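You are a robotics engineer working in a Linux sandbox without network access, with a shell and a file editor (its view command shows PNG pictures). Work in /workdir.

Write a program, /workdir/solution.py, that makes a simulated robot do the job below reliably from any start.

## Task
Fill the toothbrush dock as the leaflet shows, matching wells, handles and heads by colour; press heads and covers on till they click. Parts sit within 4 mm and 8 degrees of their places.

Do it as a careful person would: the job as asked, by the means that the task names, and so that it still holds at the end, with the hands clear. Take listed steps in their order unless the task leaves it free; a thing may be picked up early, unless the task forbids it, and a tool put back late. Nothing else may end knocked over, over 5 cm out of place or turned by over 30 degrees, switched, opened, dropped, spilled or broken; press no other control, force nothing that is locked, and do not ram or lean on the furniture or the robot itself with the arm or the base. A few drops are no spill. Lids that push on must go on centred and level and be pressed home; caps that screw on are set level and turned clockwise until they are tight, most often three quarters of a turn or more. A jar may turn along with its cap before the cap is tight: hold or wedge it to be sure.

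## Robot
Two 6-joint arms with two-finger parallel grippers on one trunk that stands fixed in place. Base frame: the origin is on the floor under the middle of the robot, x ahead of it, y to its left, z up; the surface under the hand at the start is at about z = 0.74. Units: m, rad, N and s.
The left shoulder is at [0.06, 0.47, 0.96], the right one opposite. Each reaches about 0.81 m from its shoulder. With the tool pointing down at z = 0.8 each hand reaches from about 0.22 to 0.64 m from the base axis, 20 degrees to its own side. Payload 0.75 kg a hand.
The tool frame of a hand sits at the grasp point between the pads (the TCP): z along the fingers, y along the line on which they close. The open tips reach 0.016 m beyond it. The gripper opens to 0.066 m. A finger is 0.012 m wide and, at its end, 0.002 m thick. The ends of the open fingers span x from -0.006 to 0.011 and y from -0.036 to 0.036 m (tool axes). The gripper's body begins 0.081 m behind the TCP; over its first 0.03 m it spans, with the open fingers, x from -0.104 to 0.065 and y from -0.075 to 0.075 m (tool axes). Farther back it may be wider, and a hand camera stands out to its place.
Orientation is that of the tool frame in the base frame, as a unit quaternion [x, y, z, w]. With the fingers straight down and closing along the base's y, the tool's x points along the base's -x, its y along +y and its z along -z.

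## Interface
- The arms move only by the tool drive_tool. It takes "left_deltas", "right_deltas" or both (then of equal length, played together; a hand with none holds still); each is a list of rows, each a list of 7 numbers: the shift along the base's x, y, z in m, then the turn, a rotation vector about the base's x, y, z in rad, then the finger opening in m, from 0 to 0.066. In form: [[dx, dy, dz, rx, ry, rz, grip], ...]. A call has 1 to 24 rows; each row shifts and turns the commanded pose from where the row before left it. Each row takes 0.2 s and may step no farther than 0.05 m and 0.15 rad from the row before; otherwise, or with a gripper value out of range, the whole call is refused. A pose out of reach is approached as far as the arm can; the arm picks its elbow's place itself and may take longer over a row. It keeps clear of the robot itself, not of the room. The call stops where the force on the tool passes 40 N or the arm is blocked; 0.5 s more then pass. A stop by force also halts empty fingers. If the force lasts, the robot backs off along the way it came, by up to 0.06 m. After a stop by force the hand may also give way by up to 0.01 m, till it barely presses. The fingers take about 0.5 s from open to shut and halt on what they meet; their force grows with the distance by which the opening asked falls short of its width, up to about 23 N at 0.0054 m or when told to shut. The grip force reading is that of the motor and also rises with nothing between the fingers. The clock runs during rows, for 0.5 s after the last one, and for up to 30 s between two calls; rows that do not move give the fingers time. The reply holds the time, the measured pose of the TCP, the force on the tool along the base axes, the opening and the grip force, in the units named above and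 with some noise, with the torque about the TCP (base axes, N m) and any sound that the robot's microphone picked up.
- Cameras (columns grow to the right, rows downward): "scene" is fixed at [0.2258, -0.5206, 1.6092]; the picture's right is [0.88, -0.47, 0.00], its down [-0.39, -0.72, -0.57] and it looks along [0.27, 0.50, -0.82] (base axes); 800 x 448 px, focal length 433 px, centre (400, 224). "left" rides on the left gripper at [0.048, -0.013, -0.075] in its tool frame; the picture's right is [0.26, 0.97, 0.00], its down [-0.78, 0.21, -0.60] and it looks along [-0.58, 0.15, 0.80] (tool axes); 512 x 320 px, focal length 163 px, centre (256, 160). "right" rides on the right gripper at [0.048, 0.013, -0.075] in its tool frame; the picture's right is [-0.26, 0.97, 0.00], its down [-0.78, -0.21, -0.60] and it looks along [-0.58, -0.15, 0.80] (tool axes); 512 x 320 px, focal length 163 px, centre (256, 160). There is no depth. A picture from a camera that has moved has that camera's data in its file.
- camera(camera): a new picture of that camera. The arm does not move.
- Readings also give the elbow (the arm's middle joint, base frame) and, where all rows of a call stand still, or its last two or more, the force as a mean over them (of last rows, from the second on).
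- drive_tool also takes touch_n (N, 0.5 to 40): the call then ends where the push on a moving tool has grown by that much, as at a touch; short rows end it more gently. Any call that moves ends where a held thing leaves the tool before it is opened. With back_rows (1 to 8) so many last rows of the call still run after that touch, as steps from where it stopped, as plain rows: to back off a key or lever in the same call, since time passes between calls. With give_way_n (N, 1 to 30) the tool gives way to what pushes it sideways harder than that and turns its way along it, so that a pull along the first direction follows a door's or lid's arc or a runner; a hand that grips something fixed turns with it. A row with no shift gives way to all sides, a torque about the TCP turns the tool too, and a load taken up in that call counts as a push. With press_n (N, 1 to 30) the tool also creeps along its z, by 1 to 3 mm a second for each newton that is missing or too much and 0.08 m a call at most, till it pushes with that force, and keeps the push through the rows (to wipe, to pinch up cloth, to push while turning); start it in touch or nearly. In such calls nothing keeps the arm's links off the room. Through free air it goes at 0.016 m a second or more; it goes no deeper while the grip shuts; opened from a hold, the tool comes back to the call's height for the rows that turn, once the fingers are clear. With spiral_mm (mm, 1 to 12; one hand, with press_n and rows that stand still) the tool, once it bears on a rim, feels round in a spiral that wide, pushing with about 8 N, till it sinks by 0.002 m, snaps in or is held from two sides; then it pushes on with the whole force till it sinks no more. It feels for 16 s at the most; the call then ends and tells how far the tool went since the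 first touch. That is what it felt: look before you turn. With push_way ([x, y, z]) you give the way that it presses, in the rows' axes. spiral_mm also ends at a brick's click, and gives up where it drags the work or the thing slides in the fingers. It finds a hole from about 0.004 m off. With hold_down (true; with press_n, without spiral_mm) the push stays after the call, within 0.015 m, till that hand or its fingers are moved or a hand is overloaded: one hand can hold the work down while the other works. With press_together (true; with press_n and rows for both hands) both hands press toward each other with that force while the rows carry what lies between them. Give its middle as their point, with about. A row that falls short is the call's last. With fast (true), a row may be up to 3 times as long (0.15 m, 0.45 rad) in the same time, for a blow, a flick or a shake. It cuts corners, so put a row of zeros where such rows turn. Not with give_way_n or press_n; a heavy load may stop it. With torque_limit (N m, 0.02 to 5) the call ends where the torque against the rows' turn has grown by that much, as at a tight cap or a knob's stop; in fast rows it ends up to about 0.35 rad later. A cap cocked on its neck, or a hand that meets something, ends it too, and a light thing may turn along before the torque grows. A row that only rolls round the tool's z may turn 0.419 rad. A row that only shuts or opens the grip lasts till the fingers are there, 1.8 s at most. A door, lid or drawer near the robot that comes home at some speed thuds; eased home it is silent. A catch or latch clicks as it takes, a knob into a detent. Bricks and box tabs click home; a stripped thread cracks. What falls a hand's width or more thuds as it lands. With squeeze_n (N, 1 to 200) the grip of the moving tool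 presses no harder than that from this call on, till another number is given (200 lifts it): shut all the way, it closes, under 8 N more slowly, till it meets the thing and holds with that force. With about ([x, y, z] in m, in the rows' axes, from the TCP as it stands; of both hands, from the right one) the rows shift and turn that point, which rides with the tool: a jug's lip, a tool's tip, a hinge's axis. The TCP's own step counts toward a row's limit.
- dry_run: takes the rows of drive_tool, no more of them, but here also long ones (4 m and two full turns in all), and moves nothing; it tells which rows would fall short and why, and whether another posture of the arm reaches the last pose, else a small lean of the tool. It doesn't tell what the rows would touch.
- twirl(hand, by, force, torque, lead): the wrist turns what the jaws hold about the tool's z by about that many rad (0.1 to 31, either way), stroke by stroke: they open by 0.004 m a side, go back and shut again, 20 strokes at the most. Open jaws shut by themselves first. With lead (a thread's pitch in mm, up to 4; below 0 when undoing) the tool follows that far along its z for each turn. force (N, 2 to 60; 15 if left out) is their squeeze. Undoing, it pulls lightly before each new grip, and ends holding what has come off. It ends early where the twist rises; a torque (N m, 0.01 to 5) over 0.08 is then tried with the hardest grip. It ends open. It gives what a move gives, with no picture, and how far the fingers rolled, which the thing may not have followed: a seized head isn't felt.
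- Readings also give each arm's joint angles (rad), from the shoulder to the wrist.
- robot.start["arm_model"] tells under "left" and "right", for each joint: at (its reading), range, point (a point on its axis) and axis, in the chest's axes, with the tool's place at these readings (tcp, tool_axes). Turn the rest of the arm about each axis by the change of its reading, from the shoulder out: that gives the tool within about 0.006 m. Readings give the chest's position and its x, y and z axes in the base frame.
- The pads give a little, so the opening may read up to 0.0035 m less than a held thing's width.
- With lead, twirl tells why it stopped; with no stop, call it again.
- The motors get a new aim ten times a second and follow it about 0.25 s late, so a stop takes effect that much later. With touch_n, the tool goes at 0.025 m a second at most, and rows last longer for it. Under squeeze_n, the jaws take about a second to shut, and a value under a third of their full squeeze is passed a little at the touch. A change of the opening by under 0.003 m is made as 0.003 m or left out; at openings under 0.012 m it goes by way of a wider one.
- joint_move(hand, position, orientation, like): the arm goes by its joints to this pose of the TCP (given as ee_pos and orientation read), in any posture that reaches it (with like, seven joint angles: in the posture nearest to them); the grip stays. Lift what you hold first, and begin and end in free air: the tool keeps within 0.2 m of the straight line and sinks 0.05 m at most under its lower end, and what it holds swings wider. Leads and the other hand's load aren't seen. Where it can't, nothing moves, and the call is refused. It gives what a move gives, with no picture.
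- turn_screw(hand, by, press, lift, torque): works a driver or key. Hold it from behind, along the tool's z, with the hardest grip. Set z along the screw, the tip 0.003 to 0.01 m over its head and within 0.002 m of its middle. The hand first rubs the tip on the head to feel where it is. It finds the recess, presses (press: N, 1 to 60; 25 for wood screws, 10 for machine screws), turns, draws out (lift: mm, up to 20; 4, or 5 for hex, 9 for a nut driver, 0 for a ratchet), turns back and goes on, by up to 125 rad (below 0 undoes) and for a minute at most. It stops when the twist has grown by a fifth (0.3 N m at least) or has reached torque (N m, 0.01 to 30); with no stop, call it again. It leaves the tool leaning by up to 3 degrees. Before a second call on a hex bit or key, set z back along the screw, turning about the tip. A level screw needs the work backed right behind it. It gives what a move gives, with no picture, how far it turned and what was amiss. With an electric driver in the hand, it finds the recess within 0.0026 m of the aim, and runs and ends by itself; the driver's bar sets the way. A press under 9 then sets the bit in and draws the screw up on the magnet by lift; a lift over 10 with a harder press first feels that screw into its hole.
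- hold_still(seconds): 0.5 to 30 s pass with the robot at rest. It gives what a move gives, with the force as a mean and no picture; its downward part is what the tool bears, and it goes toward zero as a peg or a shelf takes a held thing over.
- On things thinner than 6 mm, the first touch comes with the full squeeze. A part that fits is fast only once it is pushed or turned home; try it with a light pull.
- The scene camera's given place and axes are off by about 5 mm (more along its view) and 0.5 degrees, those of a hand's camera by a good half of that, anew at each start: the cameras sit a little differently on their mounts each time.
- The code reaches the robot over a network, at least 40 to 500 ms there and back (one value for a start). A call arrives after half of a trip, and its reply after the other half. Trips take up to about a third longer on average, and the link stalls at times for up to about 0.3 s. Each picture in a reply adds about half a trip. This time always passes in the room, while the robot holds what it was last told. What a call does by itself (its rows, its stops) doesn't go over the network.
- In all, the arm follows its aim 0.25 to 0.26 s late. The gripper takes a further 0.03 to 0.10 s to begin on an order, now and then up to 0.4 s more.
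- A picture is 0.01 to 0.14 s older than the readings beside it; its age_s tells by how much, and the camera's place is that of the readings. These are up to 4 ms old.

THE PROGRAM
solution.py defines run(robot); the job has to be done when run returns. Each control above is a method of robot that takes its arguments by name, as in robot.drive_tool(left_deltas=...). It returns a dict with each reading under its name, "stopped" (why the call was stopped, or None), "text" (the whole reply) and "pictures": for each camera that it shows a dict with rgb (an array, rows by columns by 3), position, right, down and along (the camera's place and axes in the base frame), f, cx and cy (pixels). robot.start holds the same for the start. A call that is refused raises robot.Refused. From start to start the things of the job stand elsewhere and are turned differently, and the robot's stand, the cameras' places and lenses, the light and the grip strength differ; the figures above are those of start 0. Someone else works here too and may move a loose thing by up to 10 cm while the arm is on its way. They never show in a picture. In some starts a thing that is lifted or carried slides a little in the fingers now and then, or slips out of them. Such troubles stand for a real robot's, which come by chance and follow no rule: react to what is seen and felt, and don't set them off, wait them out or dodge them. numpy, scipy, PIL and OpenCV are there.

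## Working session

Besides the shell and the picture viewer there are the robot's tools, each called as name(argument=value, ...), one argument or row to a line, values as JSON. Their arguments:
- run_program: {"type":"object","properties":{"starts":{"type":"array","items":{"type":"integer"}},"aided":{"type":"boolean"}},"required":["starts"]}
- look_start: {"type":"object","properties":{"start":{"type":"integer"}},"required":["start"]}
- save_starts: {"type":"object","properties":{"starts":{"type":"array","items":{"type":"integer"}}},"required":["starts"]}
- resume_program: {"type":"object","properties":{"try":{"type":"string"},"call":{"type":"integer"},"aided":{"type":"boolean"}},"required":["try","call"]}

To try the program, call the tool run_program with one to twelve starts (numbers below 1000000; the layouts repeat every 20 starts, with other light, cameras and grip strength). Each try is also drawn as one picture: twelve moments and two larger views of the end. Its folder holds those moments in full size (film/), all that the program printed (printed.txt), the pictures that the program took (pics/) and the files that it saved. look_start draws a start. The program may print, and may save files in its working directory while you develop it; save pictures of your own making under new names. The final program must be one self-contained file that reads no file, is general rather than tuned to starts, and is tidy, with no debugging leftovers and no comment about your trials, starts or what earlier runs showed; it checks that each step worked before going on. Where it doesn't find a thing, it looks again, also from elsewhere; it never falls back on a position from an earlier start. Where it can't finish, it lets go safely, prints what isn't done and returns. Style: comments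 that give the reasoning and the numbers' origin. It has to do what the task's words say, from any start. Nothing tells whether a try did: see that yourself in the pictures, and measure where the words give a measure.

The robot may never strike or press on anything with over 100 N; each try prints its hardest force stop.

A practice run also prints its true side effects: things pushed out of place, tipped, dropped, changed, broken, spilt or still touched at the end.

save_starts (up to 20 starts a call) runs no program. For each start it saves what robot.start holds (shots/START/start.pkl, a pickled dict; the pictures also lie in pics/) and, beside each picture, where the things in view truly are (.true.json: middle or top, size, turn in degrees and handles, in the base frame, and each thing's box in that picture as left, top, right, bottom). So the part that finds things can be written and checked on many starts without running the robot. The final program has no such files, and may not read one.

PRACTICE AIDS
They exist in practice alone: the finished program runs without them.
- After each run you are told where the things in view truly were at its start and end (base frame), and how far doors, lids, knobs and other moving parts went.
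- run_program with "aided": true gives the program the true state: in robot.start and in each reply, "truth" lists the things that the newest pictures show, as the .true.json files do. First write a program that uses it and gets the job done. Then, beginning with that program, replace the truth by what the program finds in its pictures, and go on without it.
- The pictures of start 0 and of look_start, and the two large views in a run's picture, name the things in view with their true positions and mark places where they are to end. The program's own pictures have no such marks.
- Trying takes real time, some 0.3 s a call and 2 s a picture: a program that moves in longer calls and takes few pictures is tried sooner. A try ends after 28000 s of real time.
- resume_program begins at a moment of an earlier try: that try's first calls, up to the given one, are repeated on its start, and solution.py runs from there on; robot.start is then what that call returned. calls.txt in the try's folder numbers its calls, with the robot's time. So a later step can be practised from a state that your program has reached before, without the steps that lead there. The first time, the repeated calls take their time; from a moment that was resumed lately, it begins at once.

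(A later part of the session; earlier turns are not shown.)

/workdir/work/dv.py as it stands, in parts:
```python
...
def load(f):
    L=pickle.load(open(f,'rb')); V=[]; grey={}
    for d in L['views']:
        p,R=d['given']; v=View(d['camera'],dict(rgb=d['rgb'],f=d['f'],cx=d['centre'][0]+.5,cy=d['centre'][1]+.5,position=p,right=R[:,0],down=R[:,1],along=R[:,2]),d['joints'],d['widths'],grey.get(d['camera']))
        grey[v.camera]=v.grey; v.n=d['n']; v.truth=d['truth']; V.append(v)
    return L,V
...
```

run_program(
  starts=[1412,1413,1414,1415,1416,1417,1418,1419,1420,1422,1425,1427],
  aided=false,
)

```text
start 1412: the program ran to its end; ended at 1111 s after 588 calls; force stops 0; side effects: none; picture: runs/032_start1412/film.png
truly, at the start (base frame, m): toothbrush dock middle [0.493, 0.067, 0.758], turned 37.0 degrees; blue toothbrush handle middle [0.563, 0.313, 0.817], turned -91.0 degrees; pink toothbrush handle middle [0.564, 0.385, 0.817], turned -91.0 degrees; green toothbrush handle middle [0.561, 0.241, 0.817], turned -91.0 degrees; yellow toothbrush handle middle [0.496, 0.278, 0.817], turned -91.0 degrees; toothpaste pump middle [0.439, 0.413, 0.803], turned -126.0 degrees; blue brush head middle [0.5, -0.214, 0.782], turned -83.0 degrees; brush cover middle [0.557, -0.157, 0.79], turned -83.0 degrees; pink brush head middle [0.512, -0.313, 0.782], turned -83.0 degrees; brush cover middle [0.543, -0.404, 0.753], turned 6.0 degrees; green brush head middle [0.494, -0.164, 0.782], turned -83.0 degrees; brush cover middle [0.385, -0.086, 0.753], turned 132.0 degrees; yellow brush head middle [0.506, -0.264, 0.782], turned -83.0 degrees; brush cover middle [0.392, -0.318, 0.753], turned -117.0 degrees; brush head board middle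 [0.534, -0.235, 0.749], turned -83.0 degrees
truly, at the end (base frame, m): toothbrush dock middle [0.493, 0.067, 0.758], turned 37.0 degrees; blue toothbrush handle middle [0.401, -0.002, 0.821], turned -104.0 degrees; pink toothbrush handle middle [0.445, 0.03, 0.821], turned -110.0 degrees; green toothbrush handle middle [0.489, 0.064, 0.821], turned -117.0 degrees; yellow toothbrush handle middle [0.532, 0.097, 0.821], turned -111.0 degrees; toothpaste pump middle [0.582, 0.136, 0.815], turned -142.0 degrees; blue brush head middle [0.401, -0.002, 0.907], turned -55.0 degrees; brush cover middle [0.445, 0.03, 0.906], turned -39.0 degrees; pink brush head middle [0.445, 0.03, 0.907], turned -24.0 degrees; brush cover middle [0.489, 0.064, 0.906], turned -4.0 degrees; green brush head middle [0.489, 0.064, 0.907], turned -4.0 degrees; brush cover middle [0.532, 0.097, 0.906], turned -148.0 degrees; yellow brush head middle [0.532, 0.097, 0.907], turned -38.0 degrees; brush cover middle [0.401, -0.002, 0.906], turned 8.0 degrees; handle board middle [0.53, 0.313, 0.744], turned -91.0 degrees
looking again, since the cover is not where it was
the dock is filled

start 1413: the program ran to its end; ended at 1248 s after 613 calls; force stops 0; side effects: none; picture: runs/032_start1413/film.png
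truly, at the start (base frame, m): toothbrush dock middle [0.584, 0.091, 0.758], turned -15.0 degrees; blue toothbrush handle middle [0.606, 0.367, 0.817], turned -90.0 degrees; pink toothbrush handle middle [0.606, 0.439, 0.817], turned -90.0 degrees; green toothbrush handle middle [0.606, 0.295, 0.817], turned -90.0 degrees; yellow toothbrush handle middle [0.54, 0.331, 0.817], turned -90.0 degrees; toothpaste pump middle [0.481, 0.262, 0.803], turned -17.0 degrees; blue brush head middle [0.537, -0.193, 0.782], turned -91.0 degrees; brush cover middle [0.599, -0.093, 0.753], turned 173.0 degrees; pink brush head middle [0.534, -0.293, 0.782], turned -91.0 degrees; brush cover middle [0.581, -0.354, 0.753], turned -141.0 degrees; green brush head middle [0.538, -0.143, 0.782], turned -91.0 degrees; brush cover middle [0.628, -0.242, 0.761], turned 5.0 degrees; yellow brush head middle [0.535, -0.243, 0.782], turned -91.0 degrees; brush cover middle [0.534, -0.35, 0.753], turned -148.0 degrees; brush head board middle [0.568, -0.219, 0.749], turned -91.0 degrees
truly, at the end (base frame, m): toothbrush dock middle [0.551, 0.08, 0.758], turned -7.0 degrees; blue toothbrush handle middle [0.436, 0.095, 0.821], turned -121.0 degrees; pink toothbrush handle middle [0.493, 0.087, 0.821], turned -111.0 degrees; green toothbrush handle middle [0.546, 0.08, 0.821], turned -116.0 degrees; yellow toothbrush handle middle [0.601, 0.074, 0.821], turned -49.0 degrees; toothpaste pump middle [0.662, 0.065, 0.815], turned -61.0 degrees; blue brush head middle [0.436, 0.095, 0.907], turned -122.0 degrees; brush cover middle [0.601, 0.074, 0.906], turned -114.0 degrees; pink brush head middle [0.493, 0.087, 0.907], turned -20.0 degrees; brush cover middle [0.493, 0.087, 0.906], turned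 -124.0 degrees; green brush head middle [0.546, 0.08, 0.907], turned -42.0 degrees; brush cover middle [0.546, 0.08, 0.906], turned -124.0 degrees; yellow brush head middle [0.601, 0.074, 0.907], turned -114.0 degrees; brush cover middle [0.436, 0.095, 0.906], turned -116.0 degrees; handle board middle [0.573, 0.367, 0.744], turned -90.0 degrees
the dock is filled

start 1414: the program ran to its end; ended at 1218 s after 607 calls; force stops 0; side effects: none; picture: runs/032_start1414/film.png
truly, at the start (base frame, m): toothbrush dock middle [0.494, 0.015, 0.758], turned -35.0 degrees; blue toothbrush handle middle [0.565, 0.32, 0.817], turned -94.0 degrees; pink toothbrush handle middle [0.571, 0.392, 0.817], turned -94.0 degrees; green toothbrush handle middle [0.56, 0.249, 0.817], turned -94.0 degrees; yellow toothbrush handle middle [0.497, 0.289, 0.817], turned -94.0 degrees; toothpaste pump middle [0.51, 0.413, 0.811], turned 113.0 degrees; blue brush head middle [0.491, -0.22, 0.782], turned -99.0 degrees; brush cover middle [0.562, -0.18, 0.79], turned -99.0 degrees; pink brush head middle [0.475, -0.318, 0.782], turned -99.0 degrees; brush cover middle [0.554, -0.23, 0.79], turned -99.0 degrees; green brush head middle [0.499, -0.17, 0.782], turned -99.0 degrees; brush cover middle [0.346, -0.164, 0.753], turned 153.0 degrees; yellow brush head middle [0.483, -0.269, 0.782], turned -99.0 degrees; brush cover middle [0.393, -0.081, 0.753], turned 124.0 degrees; brush head board middle [0.519, -0.249, 0.749], turned -99.0 degrees
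truly, at the end (base frame, m): toothbrush dock middle [0.494, 0.015, 0.758], turned -35.0 degrees; blue toothbrush handle middle [0.399, 0.08, 0.821], turned -124.0 degrees; pink toothbrush handle middle [0.444, 0.05, 0.821], turned -139.0 degrees; green toothbrush handle middle [0.489, 0.019, 0.821], turned -135.0 degrees; yellow toothbrush handle middle [0.535, -0.013, 0.821], turned 150.0 degrees; toothpaste pump middle [0.587, -0.049, 0.815], turned 100.0 degrees; blue brush head middle [0.399, 0.08, 0.907], turned -58.0 degrees; brush cover middle [0.535, -0.013, 0.906], turned -39.0 degrees; pink brush head middle [0.444, 0.05, 0.907], turned -89.0 degrees; brush cover middle [0.489, 0.019, 0.906], turned -9.0 degrees; green brush head middle [0.489, 0.019, 0.907], turned -25.0 degrees; brush cover middle [0.399, 0.08, 0.906], turned 53.0 degrees; yellow brush head middle [0.535, -0.013, 0.907], turned -129.0 degrees; brush cover middle [0.444, 0.05, 0.906], turned 175.0 degrees; handle board middle [0.532, 0.323, 0.744], turned -94.0 degrees
looking again, since a handle is missing or out of reach
the dock is filled

start 1415: the program ran to its end; ended at 1061 s after 540 calls; force stops 0; side effects: none; picture: runs/032_start1415/film.png
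truly, at the start (base frame, m): toothbrush dock middle [0.514, 0.087, 0.758], turned 145.0 degrees; blue toothbrush handle middle [0.571, 0.347, 0.817], turned -89.0 degrees; pink toothbrush handle middle [0.569, 0.419, 0.817], turned -89.0 degrees; green toothbrush handle middle [0.572, 0.275, 0.817], turned -89.0 degrees; yellow toothbrush handle middle [0.506, 0.309, 0.817], turned -89.0 degrees; toothpaste pump middle [0.431, 0.325, 0.803], turned 164.0 degrees; blue brush head middle [0.488, -0.19, 0.782], turned -90.0 degrees; brush cover middle [0.552, -0.14, 0.79], turned -90.0 degrees; pink brush head middle [0.488, -0.29, 0.782], turned -90.0 degrees; brush cover middle [0.578, -0.293, 0.76], turned 132.0 degrees; green brush head middle [0.488, -0.14, 0.782], turned -90.0 degrees; brush cover middle [0.429, -0.155, 0.753], turned 107.0 degrees; yellow brush head middle [0.488, -0.24, 0.782], turned -90.0 degrees; brush cover middle [0.429, -0.327, 0.753], turned 82.0 degrees; brush head board middle [0.52, -0.215, 0.749], turned -90.0 degrees; handle board middle [0.538, 0.346, 0.744], turned -89.0 degrees
truly, at the end (base frame, m): toothbrush dock middle [0.514, 0.087, 0.758], turned 144.0 degrees; blue toothbrush handle middle [0.609, 0.02, 0.821], turned -58.0 degrees; pink toothbrush handle middle [0.564, 0.052, 0.821], turned -158.0 degrees; green toothbrush handle middle [0.518, 0.084, 0.821], turned -126.0 degrees; yellow toothbrush handle middle [0.474, 0.116, 0.821], turned -117.0 degrees; toothpaste pump middle [0.423, 0.153, 0.815], turned 154.0 degrees; blue brush head middle [0.609, 0.02, 0.907], turned -61.0 degrees; brush cover middle [0.609, 0.02, 0.906], turned -46.0 degrees; pink brush head middle [0.564, 0.052, 0.907], turned -54.0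 degrees; brush cover middle [0.474, 0.116, 0.906], turned -127.0 degrees; green brush head middle [0.518, 0.084, 0.907], turned -37.0 degrees; brush cover middle [0.564, 0.052, 0.906], turned -135.0 degrees; yellow brush head middle [0.474, 0.116, 0.907], turned -31.0 degrees; brush cover middle [0.518, 0.084, 0.906], turned -143.0 degrees; handle board middle [0.538, 0.346, 0.744], turned -89.0 degrees
the dock is filled

start 1416: the program ran to its end; ended at 1191 s after 559 calls; force stops 0; side effects: none; picture: runs/032_start1416/film.png
truly, at the start (base frame, m): toothbrush dock middle [0.544, 0.048, 0.758], turned 33.0 degrees; blue toothbrush handle middle [0.568, 0.356, 0.817], turned -96.0 degrees; pink toothbrush handle middle [0.576, 0.428, 0.817], turned -96.0 degrees; green toothbrush handle middle [0.561, 0.284, 0.817], turned -96.0 degrees; yellow toothbrush handle middle [0.499, 0.327, 0.817], turned -96.0 degrees; toothpaste pump middle [0.464, 0.236, 0.803], turned 40.0 degrees; blue brush head middle [0.498, -0.193, 0.782], turned -96.0 degrees; brush cover middle [0.456, -0.086, 0.752], turned 70.0 degrees; pink brush head middle [0.488, -0.293, 0.782], turned -96.0 degrees; brush cover middle [0.596, -0.061, 0.753], turned 30.0 degrees; green brush head middle [0.504, -0.143, 0.782], turned -96.0 degrees; brush cover middle [0.597, -0.421, 0.753], turned -45.0 degrees; yellow brush head middle [0.493, -0.243, 0.782], turned -96.0 degrees; brush cover middle [0.52, -0.298, 0.761], turned 144.0 degrees; brush head board middle [0.528, -0.221, 0.749], turned -96.0 degrees; handle board middle [0.536, 0.359, 0.744], turned -96.0 degrees
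truly, at the end (base frame, m): toothbrush dock middle [0.544, 0.048, 0.758], turned 33.0 degrees; blue toothbrush handle middle [0.448, -0.014, 0.821], turned -147.0 degrees; pink toothbrush handle middle [0.493, 0.016, 0.821], turned -98.0 degrees; green toothbrush handle middle [0.539, 0.045, 0.821], turned -177.0 degrees; yellow toothbrush handle middle [0.585, 0.074, 0.821], turned -72.0 degrees; toothpaste pump middle [0.638, 0.109, 0.815], turned 31.0 degrees; blue brush head middle [0.448, -0.014, 0.907], turned -79.0 degrees; brush cover middle [0.493, 0.016, 0.906], turned 143.0 degrees; pink brush head middle [0.493, 0.016, 0.907], turned -10.0 degrees; brush cover middle [0.585, 0.074, 0.906], turned -130.0 degrees; green brush head middle [0.539, 0.045, 0.907], turned -36.0 degrees; brush cover middle [0.448, -0.014, 0.906], turned 3.0 degrees; yellow brush head middle [0.585, 0.074, 0.907], turned -51.0 degrees; brush cover middle [0.539, 0.045, 0.906], turned -99.0 degrees; handle board middle [0.536, 0.359, 0.744], turned -96.0 degrees
the dock is filled

start 1417: the program ran to its end; ended at 1152 s after 577 calls; force stops 0; side effects: none; picture: runs/032_start1417/film.png
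truly, at the start (base frame, m): toothbrush dock middle [0.537, 0.025, 0.758], turned -169.0 degrees; blue toothbrush handle middle [0.552, 0.354, 0.817], turned -82.0 degrees; pink toothbrush handle middle [0.541, 0.425, 0.817], turned -82.0 degrees; green toothbrush handle middle [0.562, 0.283, 0.817], turned -82.0 degrees; yellow toothbrush handle middle [0.492, 0.308, 0.817], turned -82.0 degrees; toothpaste pump middle [0.465, 0.382, 0.811], turned 31.0 degrees; blue brush head middle [0.488, -0.19, 0.782], turned -90.0 degrees; brush cover middle [0.679, -0.39, 0.753], turned 146.0 degrees; pink brush head middle [0.488, -0.29, 0.782], turned -90.0 degrees; brush cover middle [0.405, -0.159, 0.753], turned 137.0 degrees; green brush head middle [0.488, -0.14, 0.782], turned -90.0 degrees; brush cover middle [0.526, -0.298, 0.761], turned -170.0 degrees; yellow brush head middle [0.488, -0.24, 0.782], turned -90.0 degrees; brush cover middle [0.384, -0.097, 0.753], turned 12.0 degrees; brush head board middle [0.52, -0.215, 0.749], turned -90.0 degrees
truly, at the end (base frame, m): toothbrush dock middle [0.537, 0.025, 0.758], turned -169.0 degrees; blue toothbrush handle middle [0.651, 0.045, 0.821], turned -49.0 degrees; pink toothbrush handle middle [0.596, 0.036, 0.821], turned -28.0 degrees; green toothbrush handle middle [0.542, 0.026, 0.821], turned -41.0 degrees; yellow toothbrush handle middle [0.488, 0.015, 0.821], turned -99.0 degrees; toothpaste pump middle [0.426, 0.005, 0.815], turned 7.0 degrees; blue brush head middle [0.651, 0.045, 0.907], turned 37.0 degrees; brush cover middle [0.488, 0.015, 0.906], turned 86.0 degrees; pink brush head middle [0.596, 0.036, 0.907], turned -51.0 degrees; brush cover middle [0.542, 0.026, 0.906], turned 34.0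 degrees; green brush head middle [0.542, 0.026, 0.907], turned -18.0 degrees; brush cover middle [0.651, 0.045, 0.906], turned -82.0 degrees; yellow brush head middle [0.488, 0.015, 0.907], turned -151.0 degrees; brush cover middle [0.596, 0.036, 0.906], turned 132.0 degrees; handle board middle [0.519, 0.349, 0.744], turned -82.0 degrees
the dock is filled

start 1418: the program ran to its end; ended at 1104 s after 584 calls; force stops 0; side effects: none; picture: runs/032_start1418/film.png
truly, at the start (base frame, m): toothbrush dock middle [0.514, 0.084, 0.758], turned 160.0 degrees; blue toothbrush handle middle [0.545, 0.37, 0.817], turned -90.0 degrees; pink toothbrush handle middle [0.545, 0.442, 0.817], turned -90.0 degrees; green toothbrush handle middle [0.544, 0.298, 0.817], turned -90.0 degrees; yellow toothbrush handle middle [0.479, 0.335, 0.817], turned -90.0 degrees; toothpaste pump middle [0.428, 0.425, 0.803], turned 102.0 degrees; blue brush head middle [0.488, -0.191, 0.782], turned -92.0 degrees; brush cover middle [0.483, -0.353, 0.753], turned 37.0 degrees; pink brush head middle [0.485, -0.291, 0.782], turned -92.0 degrees; brush cover middle [0.424, -0.317, 0.753], turned 146.0 degrees; green brush head middle [0.49, -0.141, 0.782], turned -92.0 degrees; brush cover middle [0.575, -0.226, 0.76], turned 70.0 degrees; yellow brush head middle [0.486, -0.241, 0.782], turned -92.0 degrees; brush cover middle [0.557, -0.332, 0.757], turned -12.0 degrees; brush head board middle [0.519, -0.217, 0.749], turned -92.0 degrees; handle board middle [0.512, 0.37, 0.744], turned -90.0 degrees
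truly, at the end (base frame, m): toothbrush dock middle [0.514, 0.084, 0.758], turned 160.0 degrees; blue toothbrush handle middle [0.621, 0.044, 0.821], turned -47.0 degrees; pink toothbrush handle middle [0.57, 0.063, 0.821], turned -94.0 degrees; green toothbrush handle middle [0.518, 0.083, 0.821], turned -127.0 degrees; yellow toothbrush handle middle [0.468, 0.102, 0.821], turned -111.0 degrees; toothpaste pump middle [0.408, 0.123, 0.815], turned 38.0 degrees; blue brush head middle [0.621, 0.044, 0.907], turned -61.0 degrees; brush cover middle [0.621, 0.044, 0.906], turned -114.0 degrees; pink brush head middle [0.57, 0.063, 0.907], turned -92.0 degrees; brush cover middle [0.518, 0.083, 0.906], turned -138.0 degrees; green brush head middle [0.518, 0.083, 0.907], turned -44.0 degrees; brush cover middle [0.468, 0.102, 0.906], turned -93.0 degrees; yellow brush head middle [0.468, 0.102, 0.907], turned -53.0 degrees; brush cover middle [0.57, 0.063, 0.906], turned -143.0 degrees; handle board middle [0.512, 0.37, 0.744], turned -90.0 degrees
the dock is filled

start 1419: the program ran to its end; ended at 1237 s after 580 calls; force stops 0; side effects: none; picture: runs/032_start1419/film.png
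truly, at the start (base frame, m): toothbrush dock middle [0.51, 0.003, 0.758], turned -149.0 degrees; blue toothbrush handle middle [0.563, 0.259, 0.817], turned -85.0 degrees; pink toothbrush handle middle [0.557, 0.331, 0.817], turned -85.0 degrees; green toothbrush handle middle [0.569, 0.188, 0.817], turned -85.0 degrees; yellow toothbrush handle middle [0.5, 0.218, 0.817], turned -85.0 degrees; toothpaste pump middle [0.487, 0.393, 0.803], turned 165.0 degrees; blue brush head middle [0.492, -0.278, 0.782], turned -93.0 degrees; brush cover middle [0.58, -0.227, 0.76], turned 166.0 degrees; pink brush head middle [0.487, -0.378, 0.782], turned -93.0 degrees; brush cover middle [0.671, -0.469, 0.753], turned 154.0 degrees; green brush head middle [0.495, -0.228, 0.782], turned -93.0 degrees; brush cover middle [0.439, -0.243, 0.758], turned -120.0 degrees; yellow brush head middle [0.49, -0.328, 0.782], turned -93.0 degrees; brush cover middle [0.489, -0.422, 0.753], turned 166.0 degrees; brush head board middle [0.523, -0.305, 0.749], turned -93.0 degrees
truly, at the end (base frame, m): toothbrush dock middle [0.51, 0.003, 0.758], turned -149.0 degrees; blue toothbrush handle middle [0.608, 0.061, 0.821], turned -58.0 degrees; pink toothbrush handle middle [0.561, 0.033, 0.821], turned -27.0 degrees; green toothbrush handle middle [0.515, 0.006, 0.821], turned -130.0 degrees; yellow toothbrush handle middle [0.467, -0.024, 0.821], turned -77.0 degrees; toothpaste pump middle [0.413, -0.054, 0.815], turned 122.0 degrees; blue brush head middle [0.608, 0.061, 0.907], turned -57.0 degrees; brush cover middle [0.515, 0.006, 0.906], turned -66.0 degrees; pink brush head middle [0.561, 0.033, 0.907], turned -17.0 degrees; brush cover middle [0.561, 0.033, 0.906], turned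 44.0 degrees; green brush head middle [0.515, 0.006, 0.907], turned -59.0 degrees; brush cover middle [0.608, 0.061, 0.906], turned -35.0 degrees; yellow brush head middle [0.467, -0.024, 0.907], turned -12.0 degrees; brush cover middle [0.467, -0.024, 0.906], turned -97.0 degrees; brush head board middle [0.52, -0.307, 0.749], turned -92.0 degrees
the dock is filled

start 1420: the program ran to its end; ended at 1289 s after 623 calls; force stops 0; side effects: none; picture: runs/032_start1420/film.png
truly, at the start (base frame, m): toothbrush dock middle [0.539, 0.015, 0.758], turned -27.0 degrees; blue toothbrush handle middle [0.549, 0.307, 0.817], turned -89.0 degrees; pink toothbrush handle middle [0.548, 0.379, 0.817], turned -89.0 degrees; green toothbrush handle middle [0.55, 0.235, 0.817], turned -89.0 degrees; yellow toothbrush handle middle [0.484, 0.27, 0.817], turned -89.0 degrees; toothpaste pump middle [0.507, 0.124, 0.774], turned 88.0 degrees; blue brush head middle [0.488, -0.24, 0.782], turned -90.0 degrees; brush cover middle [0.428, -0.368, 0.753], turned 179.0 degrees; pink brush head middle [0.488, -0.34, 0.782], turned -90.0 degrees; brush cover middle [0.496, -0.149, 0.758], turned 162.0 degrees; green brush head middle [0.487, -0.19, 0.782], turned -90.0 degrees; brush cover middle [0.521, -0.231, 0.761], turned -171.0 degrees; yellow brush head middle [0.488, -0.29, 0.782], turned -90.0 degrees; brush cover middle [0.433, -0.141, 0.753], turned 20.0 degrees; handle board middle [0.516, 0.306, 0.744], turned -89.0 degrees; brush head board middle [0.52, -0.265, 0.749], turned -90.0 degrees
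truly, at the end (base frame, m): toothbrush dock middle [0.539, 0.015, 0.758], turned -27.0 degrees; blue toothbrush handle middle [0.437, 0.068, 0.821], turned -116.0 degrees; pink toothbrush handle middle [0.486, 0.042, 0.821], turned -123.0 degrees; green toothbrush handle middle [0.534, 0.017, 0.821], turned -138.0 degrees; yellow toothbrush handle middle [0.584, -0.007, 0.821], turned -125.0 degrees; toothpaste pump middle [0.639, -0.037, 0.815], turned 58.0 degrees; blue brush head middle [0.437, 0.068, 0.907], turned -17.0 degrees; brush cover middle [0.437, 0.068, 0.906], turned 36.0 degrees; pink brush head middle [0.486, 0.042, 0.907], turned -90.0 degrees; brush cover middle [0.486, 0.042, 0.906], turned -137.0 degrees; green brush head middle [0.534, 0.017, 0.907], turned -9.0 degrees; brush cover middle [0.534, 0.017, 0.906], turned -143.0 degrees; yellow brush head middle [0.584, -0.007, 0.907], turned -78.0 degrees; brush cover middle [0.584, -0.007, 0.906], turned -117.0 degrees; handle board middle [0.516, 0.306, 0.744], turned -89.0 degrees
looking again, since the cover is not in the fingers
the dock is filled

start 1422: the program ran to its end; ended at 1315 s after 680 calls; force stops 0; side effects: none; picture: runs/032_start1422/film.png
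truly, at the start (base frame, m): toothbrush dock middle [0.491, 0.146, 0.758], turned -169.0 degrees; blue toothbrush handle middle [0.555, 0.37, 0.817], turned -93.0 degrees; pink toothbrush handle middle [0.559, 0.442, 0.817], turned -93.0 degrees; green toothbrush handle middle [0.552, 0.298, 0.817], turned -93.0 degrees; yellow toothbrush handle middle [0.488, 0.337, 0.817], turned -93.0 degrees; toothpaste pump middle [0.49, 0.428, 0.811], turned -116.0 degrees; blue brush head middle [0.5, -0.182, 0.782], turned -84.0 degrees; brush cover middle [0.43, -0.161, 0.753], turned -145.0 degrees; pink brush head middle [0.511, -0.281, 0.782], turned -84.0 degrees; brush cover middle [0.47, -0.346, 0.753], turned 96.0 degrees; green brush head middle [0.495, -0.132, 0.782], turned -84.0 degrees; brush cover middle [0.531, -0.38, 0.753], turned 49.0 degrees; yellow brush head middle [0.506, -0.232, 0.782], turned -84.0 degrees; brush cover middle [0.428, -0.238, 0.753], turned -167.0 degrees; brush head board middle [0.535, -0.203, 0.749], turned -84.0 degrees; handle board middle [0.522, 0.372, 0.744], turned -93.0 degrees
truly, at the end (base frame, m): toothbrush dock middle [0.491, 0.146, 0.758], turned -169.0 degrees; blue toothbrush handle middle [0.605, 0.169, 0.821], turned -117.0 degrees; pink toothbrush handle middle [0.551, 0.158, 0.821], turned -158.0 degrees; green toothbrush handle middle [0.496, 0.148, 0.821], turned -129.0 degrees; yellow toothbrush handle middle [0.442, 0.137, 0.821], turned -110.0 degrees; toothpaste pump middle [0.381, 0.124, 0.815], turned -157.0 degrees; blue brush head middle [0.605, 0.169, 0.907], turned -114.0 degrees; brush cover middle [0.442, 0.137, 0.906], turned 24.0 degrees; pink brush head middle [0.551, 0.158, 0.907],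 turned -99.0 degrees; brush cover middle [0.551, 0.158, 0.906], turned -88.0 degrees; green brush head middle [0.496, 0.148, 0.907], turned 3.0 degrees; brush cover middle [0.605, 0.169, 0.906], turned 109.0 degrees; yellow brush head middle [0.442, 0.137, 0.907], turned -86.0 degrees; brush cover middle [0.496, 0.148, 0.906], turned -2.0 degrees; handle board middle [0.522, 0.372, 0.744], turned -93.0 degrees
the dock is filled

start 1425: the program ran to its end; ended at 1675 s after 839 calls; force stops 0; side effects: none; picture: runs/032_start1425/film.png
truly, at the start (base frame, m): toothbrush dock middle [0.572, 0.071, 0.758], turned 163.0 degrees; blue toothbrush handle middle [0.6, 0.292, 0.817], turned -97.0 degrees; pink toothbrush handle middle [0.608, 0.364, 0.817], turned -97.0 degrees; green toothbrush handle middle [0.591, 0.221, 0.817], turned -97.0 degrees; yellow toothbrush handle middle [0.53, 0.264, 0.817], turned -97.0 degrees; toothpaste pump middle [0.478, 0.264, 0.803], turned 147.0 degrees; blue brush head middle [0.533, -0.243, 0.782], turned -90.0 degrees; brush cover middle [0.537, -0.08, 0.753], turned -118.0 degrees; pink brush head middle [0.534, -0.343, 0.782], turned -90.0 degrees; brush cover middle [0.531, -0.423, 0.753], turned 2.0 degrees; green brush head middle [0.533, -0.193, 0.782], turned -90.0 degrees; brush cover middle [0.574, -0.395, 0.757], turned -150.0 degrees; yellow brush head middle [0.534, -0.293, 0.782], turned -90.0 degrees; brush cover middle [0.476, -0.336, 0.758], turned 99.0 degrees; brush head board middle [0.566, -0.267, 0.749], turned -90.0 degrees
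truly, at the end (base frame, m): toothbrush dock middle [0.541, 0.059, 0.758], turned 170.0 degrees; blue toothbrush handle middle [0.655, 0.04, 0.821], turned -53.0 degrees; pink toothbrush handle middle [0.599, 0.049, 0.821], turned -92.0 degrees; green toothbrush handle middle [0.546, 0.059, 0.821], turned -119.0 degrees; yellow toothbrush handle middle [0.49, 0.067, 0.821], turned -131.0 degrees; toothpaste pump middle [0.429, 0.077, 0.815], turned 119.0 degrees; blue brush head middle [0.655, 0.04, 0.907], turned -52.0 degrees; brush cover middle [0.49, 0.067, 0.906], turned -83.0 degrees; pink brush head middle [0.599, 0.049, 0.907], turned -44.0 degrees; brush cover middle [0.546, 0.059, 0.906], turned 134.0 degrees; green brush head middle [0.546, 0.059, 0.907], turned -31.0 degrees; brush cover middle [0.655, 0.04, 0.906], turned 139.0 degrees; yellow brush head middle [0.49, 0.067, 0.907], turned -131.0 degrees; brush cover middle [0.599, 0.049, 0.906], turned 51.0 degrees
looking again, since the right hand finds no free way
looking again, since the cover does not go in
the dock is filled

start 1427: the program ran to its end; ended at 999 s after 546 calls; force stops 0; side effects: none; picture: runs/032_start1427/film.png
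truly, at the start (base frame, m): toothbrush dock middle [0.518, 0.088, 0.758], turned 126.0 degrees; blue toothbrush handle middle [0.55, 0.359, 0.817], turned -96.0 degrees; pink toothbrush handle middle [0.557, 0.431, 0.817], turned -96.0 degrees; green toothbrush handle middle [0.543, 0.288, 0.817], turned -96.0 degrees; yellow toothbrush handle middle [0.481, 0.33, 0.817], turned -96.0 degrees; toothpaste pump middle [0.377, 0.435, 0.757], turned -94.0 degrees; blue brush head middle [0.491, -0.194, 0.782], turned -85.0 degrees; brush cover middle [0.57, -0.268, 0.761], turned 61.0 degrees; pink brush head middle [0.499, -0.294, 0.782], turned -85.0 degrees; brush cover middle [0.384, -0.361, 0.753], turned -135.0 degrees; green brush head middle [0.487, -0.144, 0.782], turned -85.0 degrees; brush cover middle [0.513, -0.363, 0.753], turned -34.0 degrees; yellow brush head middle [0.495, -0.244, 0.782], turned -85.0 degrees; brush cover middle [0.591, -0.401, 0.753], turned 116.0 degrees; brush head board middle [0.525, -0.217, 0.749], turned -85.0 degrees
truly, at the end (base frame, m): toothbrush dock middle [0.518, 0.088, 0.758], turned 126.0 degrees; blue toothbrush handle middle [0.586, -0.005, 0.821], turned -63.0 degrees; pink toothbrush handle middle [0.554, 0.04, 0.821], turned -111.0 degrees; green toothbrush handle middle [0.52, 0.084, 0.821], turned -128.0 degrees; yellow toothbrush handle middle [0.489, 0.129, 0.821], turned -120.0 degrees; toothpaste pump middle [0.452, 0.179, 0.815], turned 51.0 degrees; blue brush head middle [0.586, -0.005, 0.907], turned -68.0 degrees; brush cover middle [0.52, 0.084, 0.906], turned -111.0 degrees; pink brush head middle [0.554, 0.04, 0.907], turned -29.0 degrees; brush cover middle [0.586, -0.005, 0.906], turned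 138.0 degrees; green brush head middle [0.52, 0.084, 0.907], turned -96.0 degrees; brush cover middle [0.554, 0.04, 0.906], turned 116.0 degrees; yellow brush head middle [0.489, 0.129, 0.907], turned -79.0 degrees; brush cover middle [0.489, 0.129, 0.906], turned -125.0 degrees; handle board middle [0.518, 0.362, 0.744], turned -96.0 degrees
the dock is filled
```

View /workdir/runs/032_start1425/film.png

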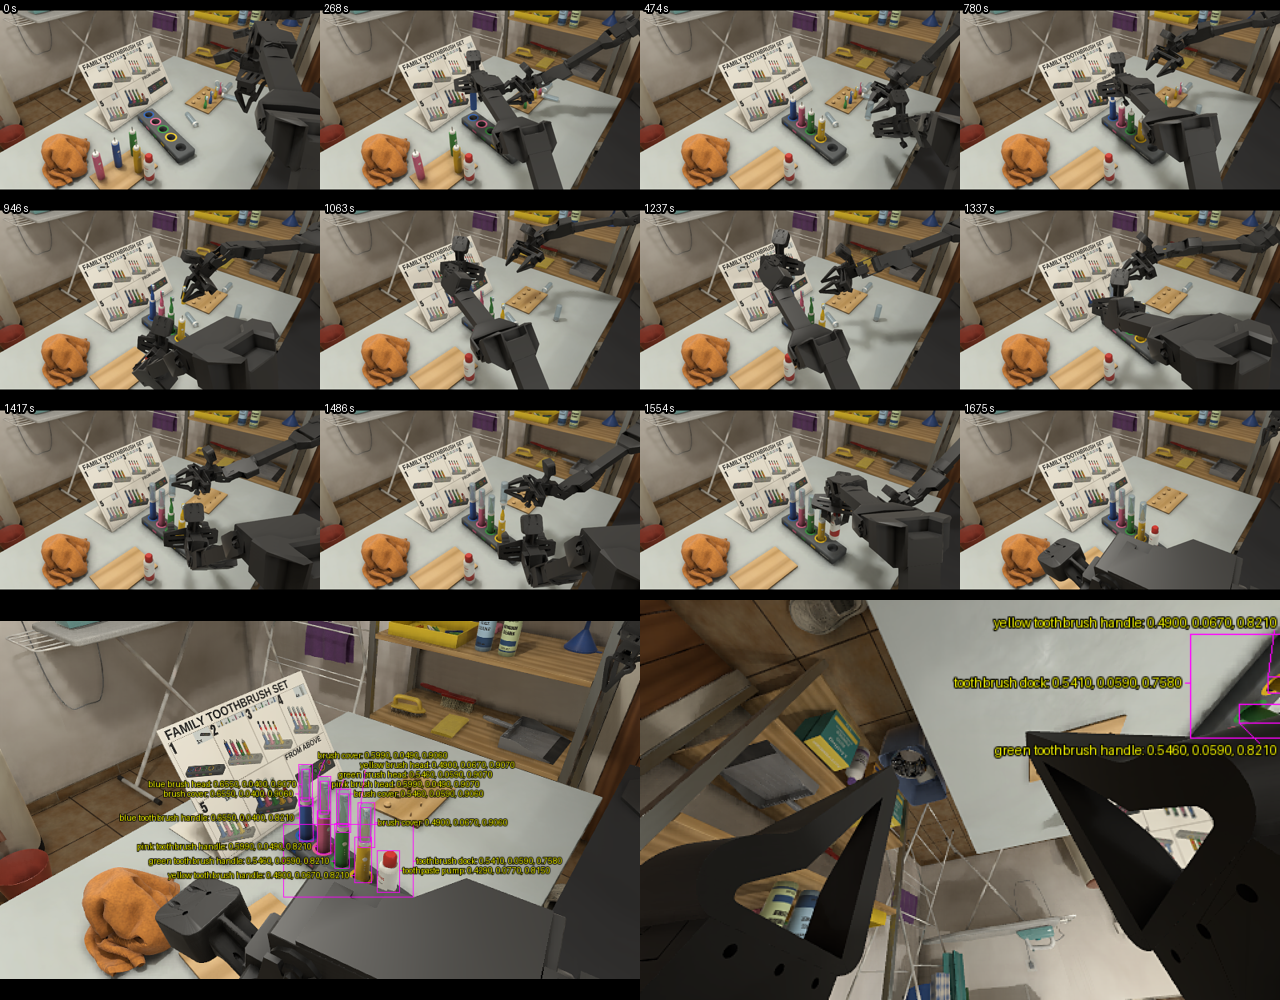

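```bash
cd /workdir; ls runs/032_start1425 runs/032_start1425/film; cat runs/032_start1425/printed.txt; head -c 1500 runs/032_start1425/calls.txt; ls runs/032_start1425/pics | wc -l
```

```text
runs/032_start1425:
calls.txt
film
film.png
pics
printed.txt
solution.py

runs/032_start1425/film:
00_0s.png
01_268s.png
02_474s.png
03_780s.png
04_946s.png
05_1063s.png
06_1237s.png
07_1337s.png
08_1417s.png
09_1486s.png
10_1554s.png
11_1675s.png
looking again, since the right hand finds no free way
looking again, since the cover does not go in
the dock is filled
1 1.3 s joint_move
2 6.9 s drive_tool
3 7.8 s drive_tool
4 8.7 s joint_move
5 12.8 s drive_tool
6 13.0 s camera
7 17.9 s drive_tool
8 18.1 s camera
9 21.1 s drive_tool
10 21.3 s camera
11 24.9 s drive_tool
12 25.1 s camera
13 27.6 s drive_tool
14 27.9 s camera
15 30.7 s drive_tool
16 30.8 s camera
17 34.2 s drive_tool
18 34.5 s camera
19 39.3 s drive_tool
20 39.6 s camera
21 44.6 s drive_tool
22 44.8 s camera
23 50.0 s drive_tool
24 54.8 s drive_tool
25 55.0 s camera
26 58.0 s drive_tool
27 58.2 s camera
28 61.8 s drive_tool
29 62.0 s camera
30 64.7 s drive_tool
31 64.8 s camera
32 67.7 s drive_tool
33 67.9 s camera
34 71.3 s drive_tool
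35 71.5 s camera
36 76.3 s drive_tool
37 76.5 s camera
38 81.7 s drive_tool
39 81.8 s camera
40 87.2 s drive_tool
41 122.7 s drive_tool
42 123.8 s drive_tool
43 124.0 s camera
44 124.2 s camera
45 124.5 s camera
46 126.4 s drive_tool
47 129.9 s drive_tool
48 131.0 s drive_tool
49 132.1 s drive_tool
50 133.2 s drive_tool
51 134.5 s drive_tool
52 135.8 s drive_tool
53 137.2 s drive_tool
54 138.5 s drive_tool
55 139.8 s drive_tool
56 140.9 s drive_tool
57 142.1 s drive_tool
58 144.8 s drive_tool
59 146.5 s drive_tool
60 149.2 s drive_tool
61 150.5 s drive_tool
62 156.0 s drive_tool
63 157.1 s drive_tool
64 158.8 s drive_tool
65 159.0 s camera
66 163.8 s drive_tool
67 164.0 s camera
68 167.0 s drive_tool
69 167.2 s camera
70 170.8 s drive_tool
71 171.0 s camera
72 173.7 s drive_tool
73 173.8 s camera
74 176.7 s drive_tool
75 176.9 s camera
76 180.590
```

```bash
cd /workdir; ls runs/032_start1425/pics | head -30; ls work/*leaf* pics 2>/dev/null | head; python3 - <<'E'
import json,glob,numpy as np
# hand picture with the leaflet largest in view
best=[]
for f in glob.glob('runs/032_start142[57]/pics/*.json'):
    try: d=json.load(open(f))
    except Exception: continue
    if 'position' not in d: continue
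    p=np.array(d['position']); a=np.array(d['along']); v=np.array([.78,.04,.88])-p; n=np.linalg.norm(v)
    if a@v/n>.9 and 'scene' not in f: best.append((n,f))
print(sorted(best)[:8])
E
```

```text
000_left.json
000_left.png
000_right.json
000_right.png
000_scene.json
000_scene.png
008_scene.json
008_scene.png
010_left.json
010_left.png
013_left.json
013_left.png
016_left.json
016_left.png
018_left.json
018_left.png
021_left.json
021_left.png
023_left.json
023_left.png
026_left.json
026_left.png
029_left.json
029_left.png
033_right.json
033_right.png
036_right.json
036_right.png
038_right.json
038_right.png
pics:
[(np.float64(0.21248381114804957), 'runs/032_start1425/pics/145_left.json'), (np.float64(0.2208554731040189), 'runs/032_start1425/pics/404_left.json'), (np.float64(0.2219772285618505), 'runs/032_start1425/pics/139_left.json'), (np.float64(0.25540653867902446), 'runs/032_start1425/pics/161_left.json'), (np.float64(0.2610254776836928), 'runs/032_start1425/pics/181_left.json'), (np.float64(0.2677980209038147), 'runs/032_start1425/pics/416_left.json'), (np.float64(0.26780242717346686), 'runs/032_start1425/pics/421_left.json'), (np.float64(0.26873499958137204), 'runs/032_start1425/pics/176_left.json')]
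```

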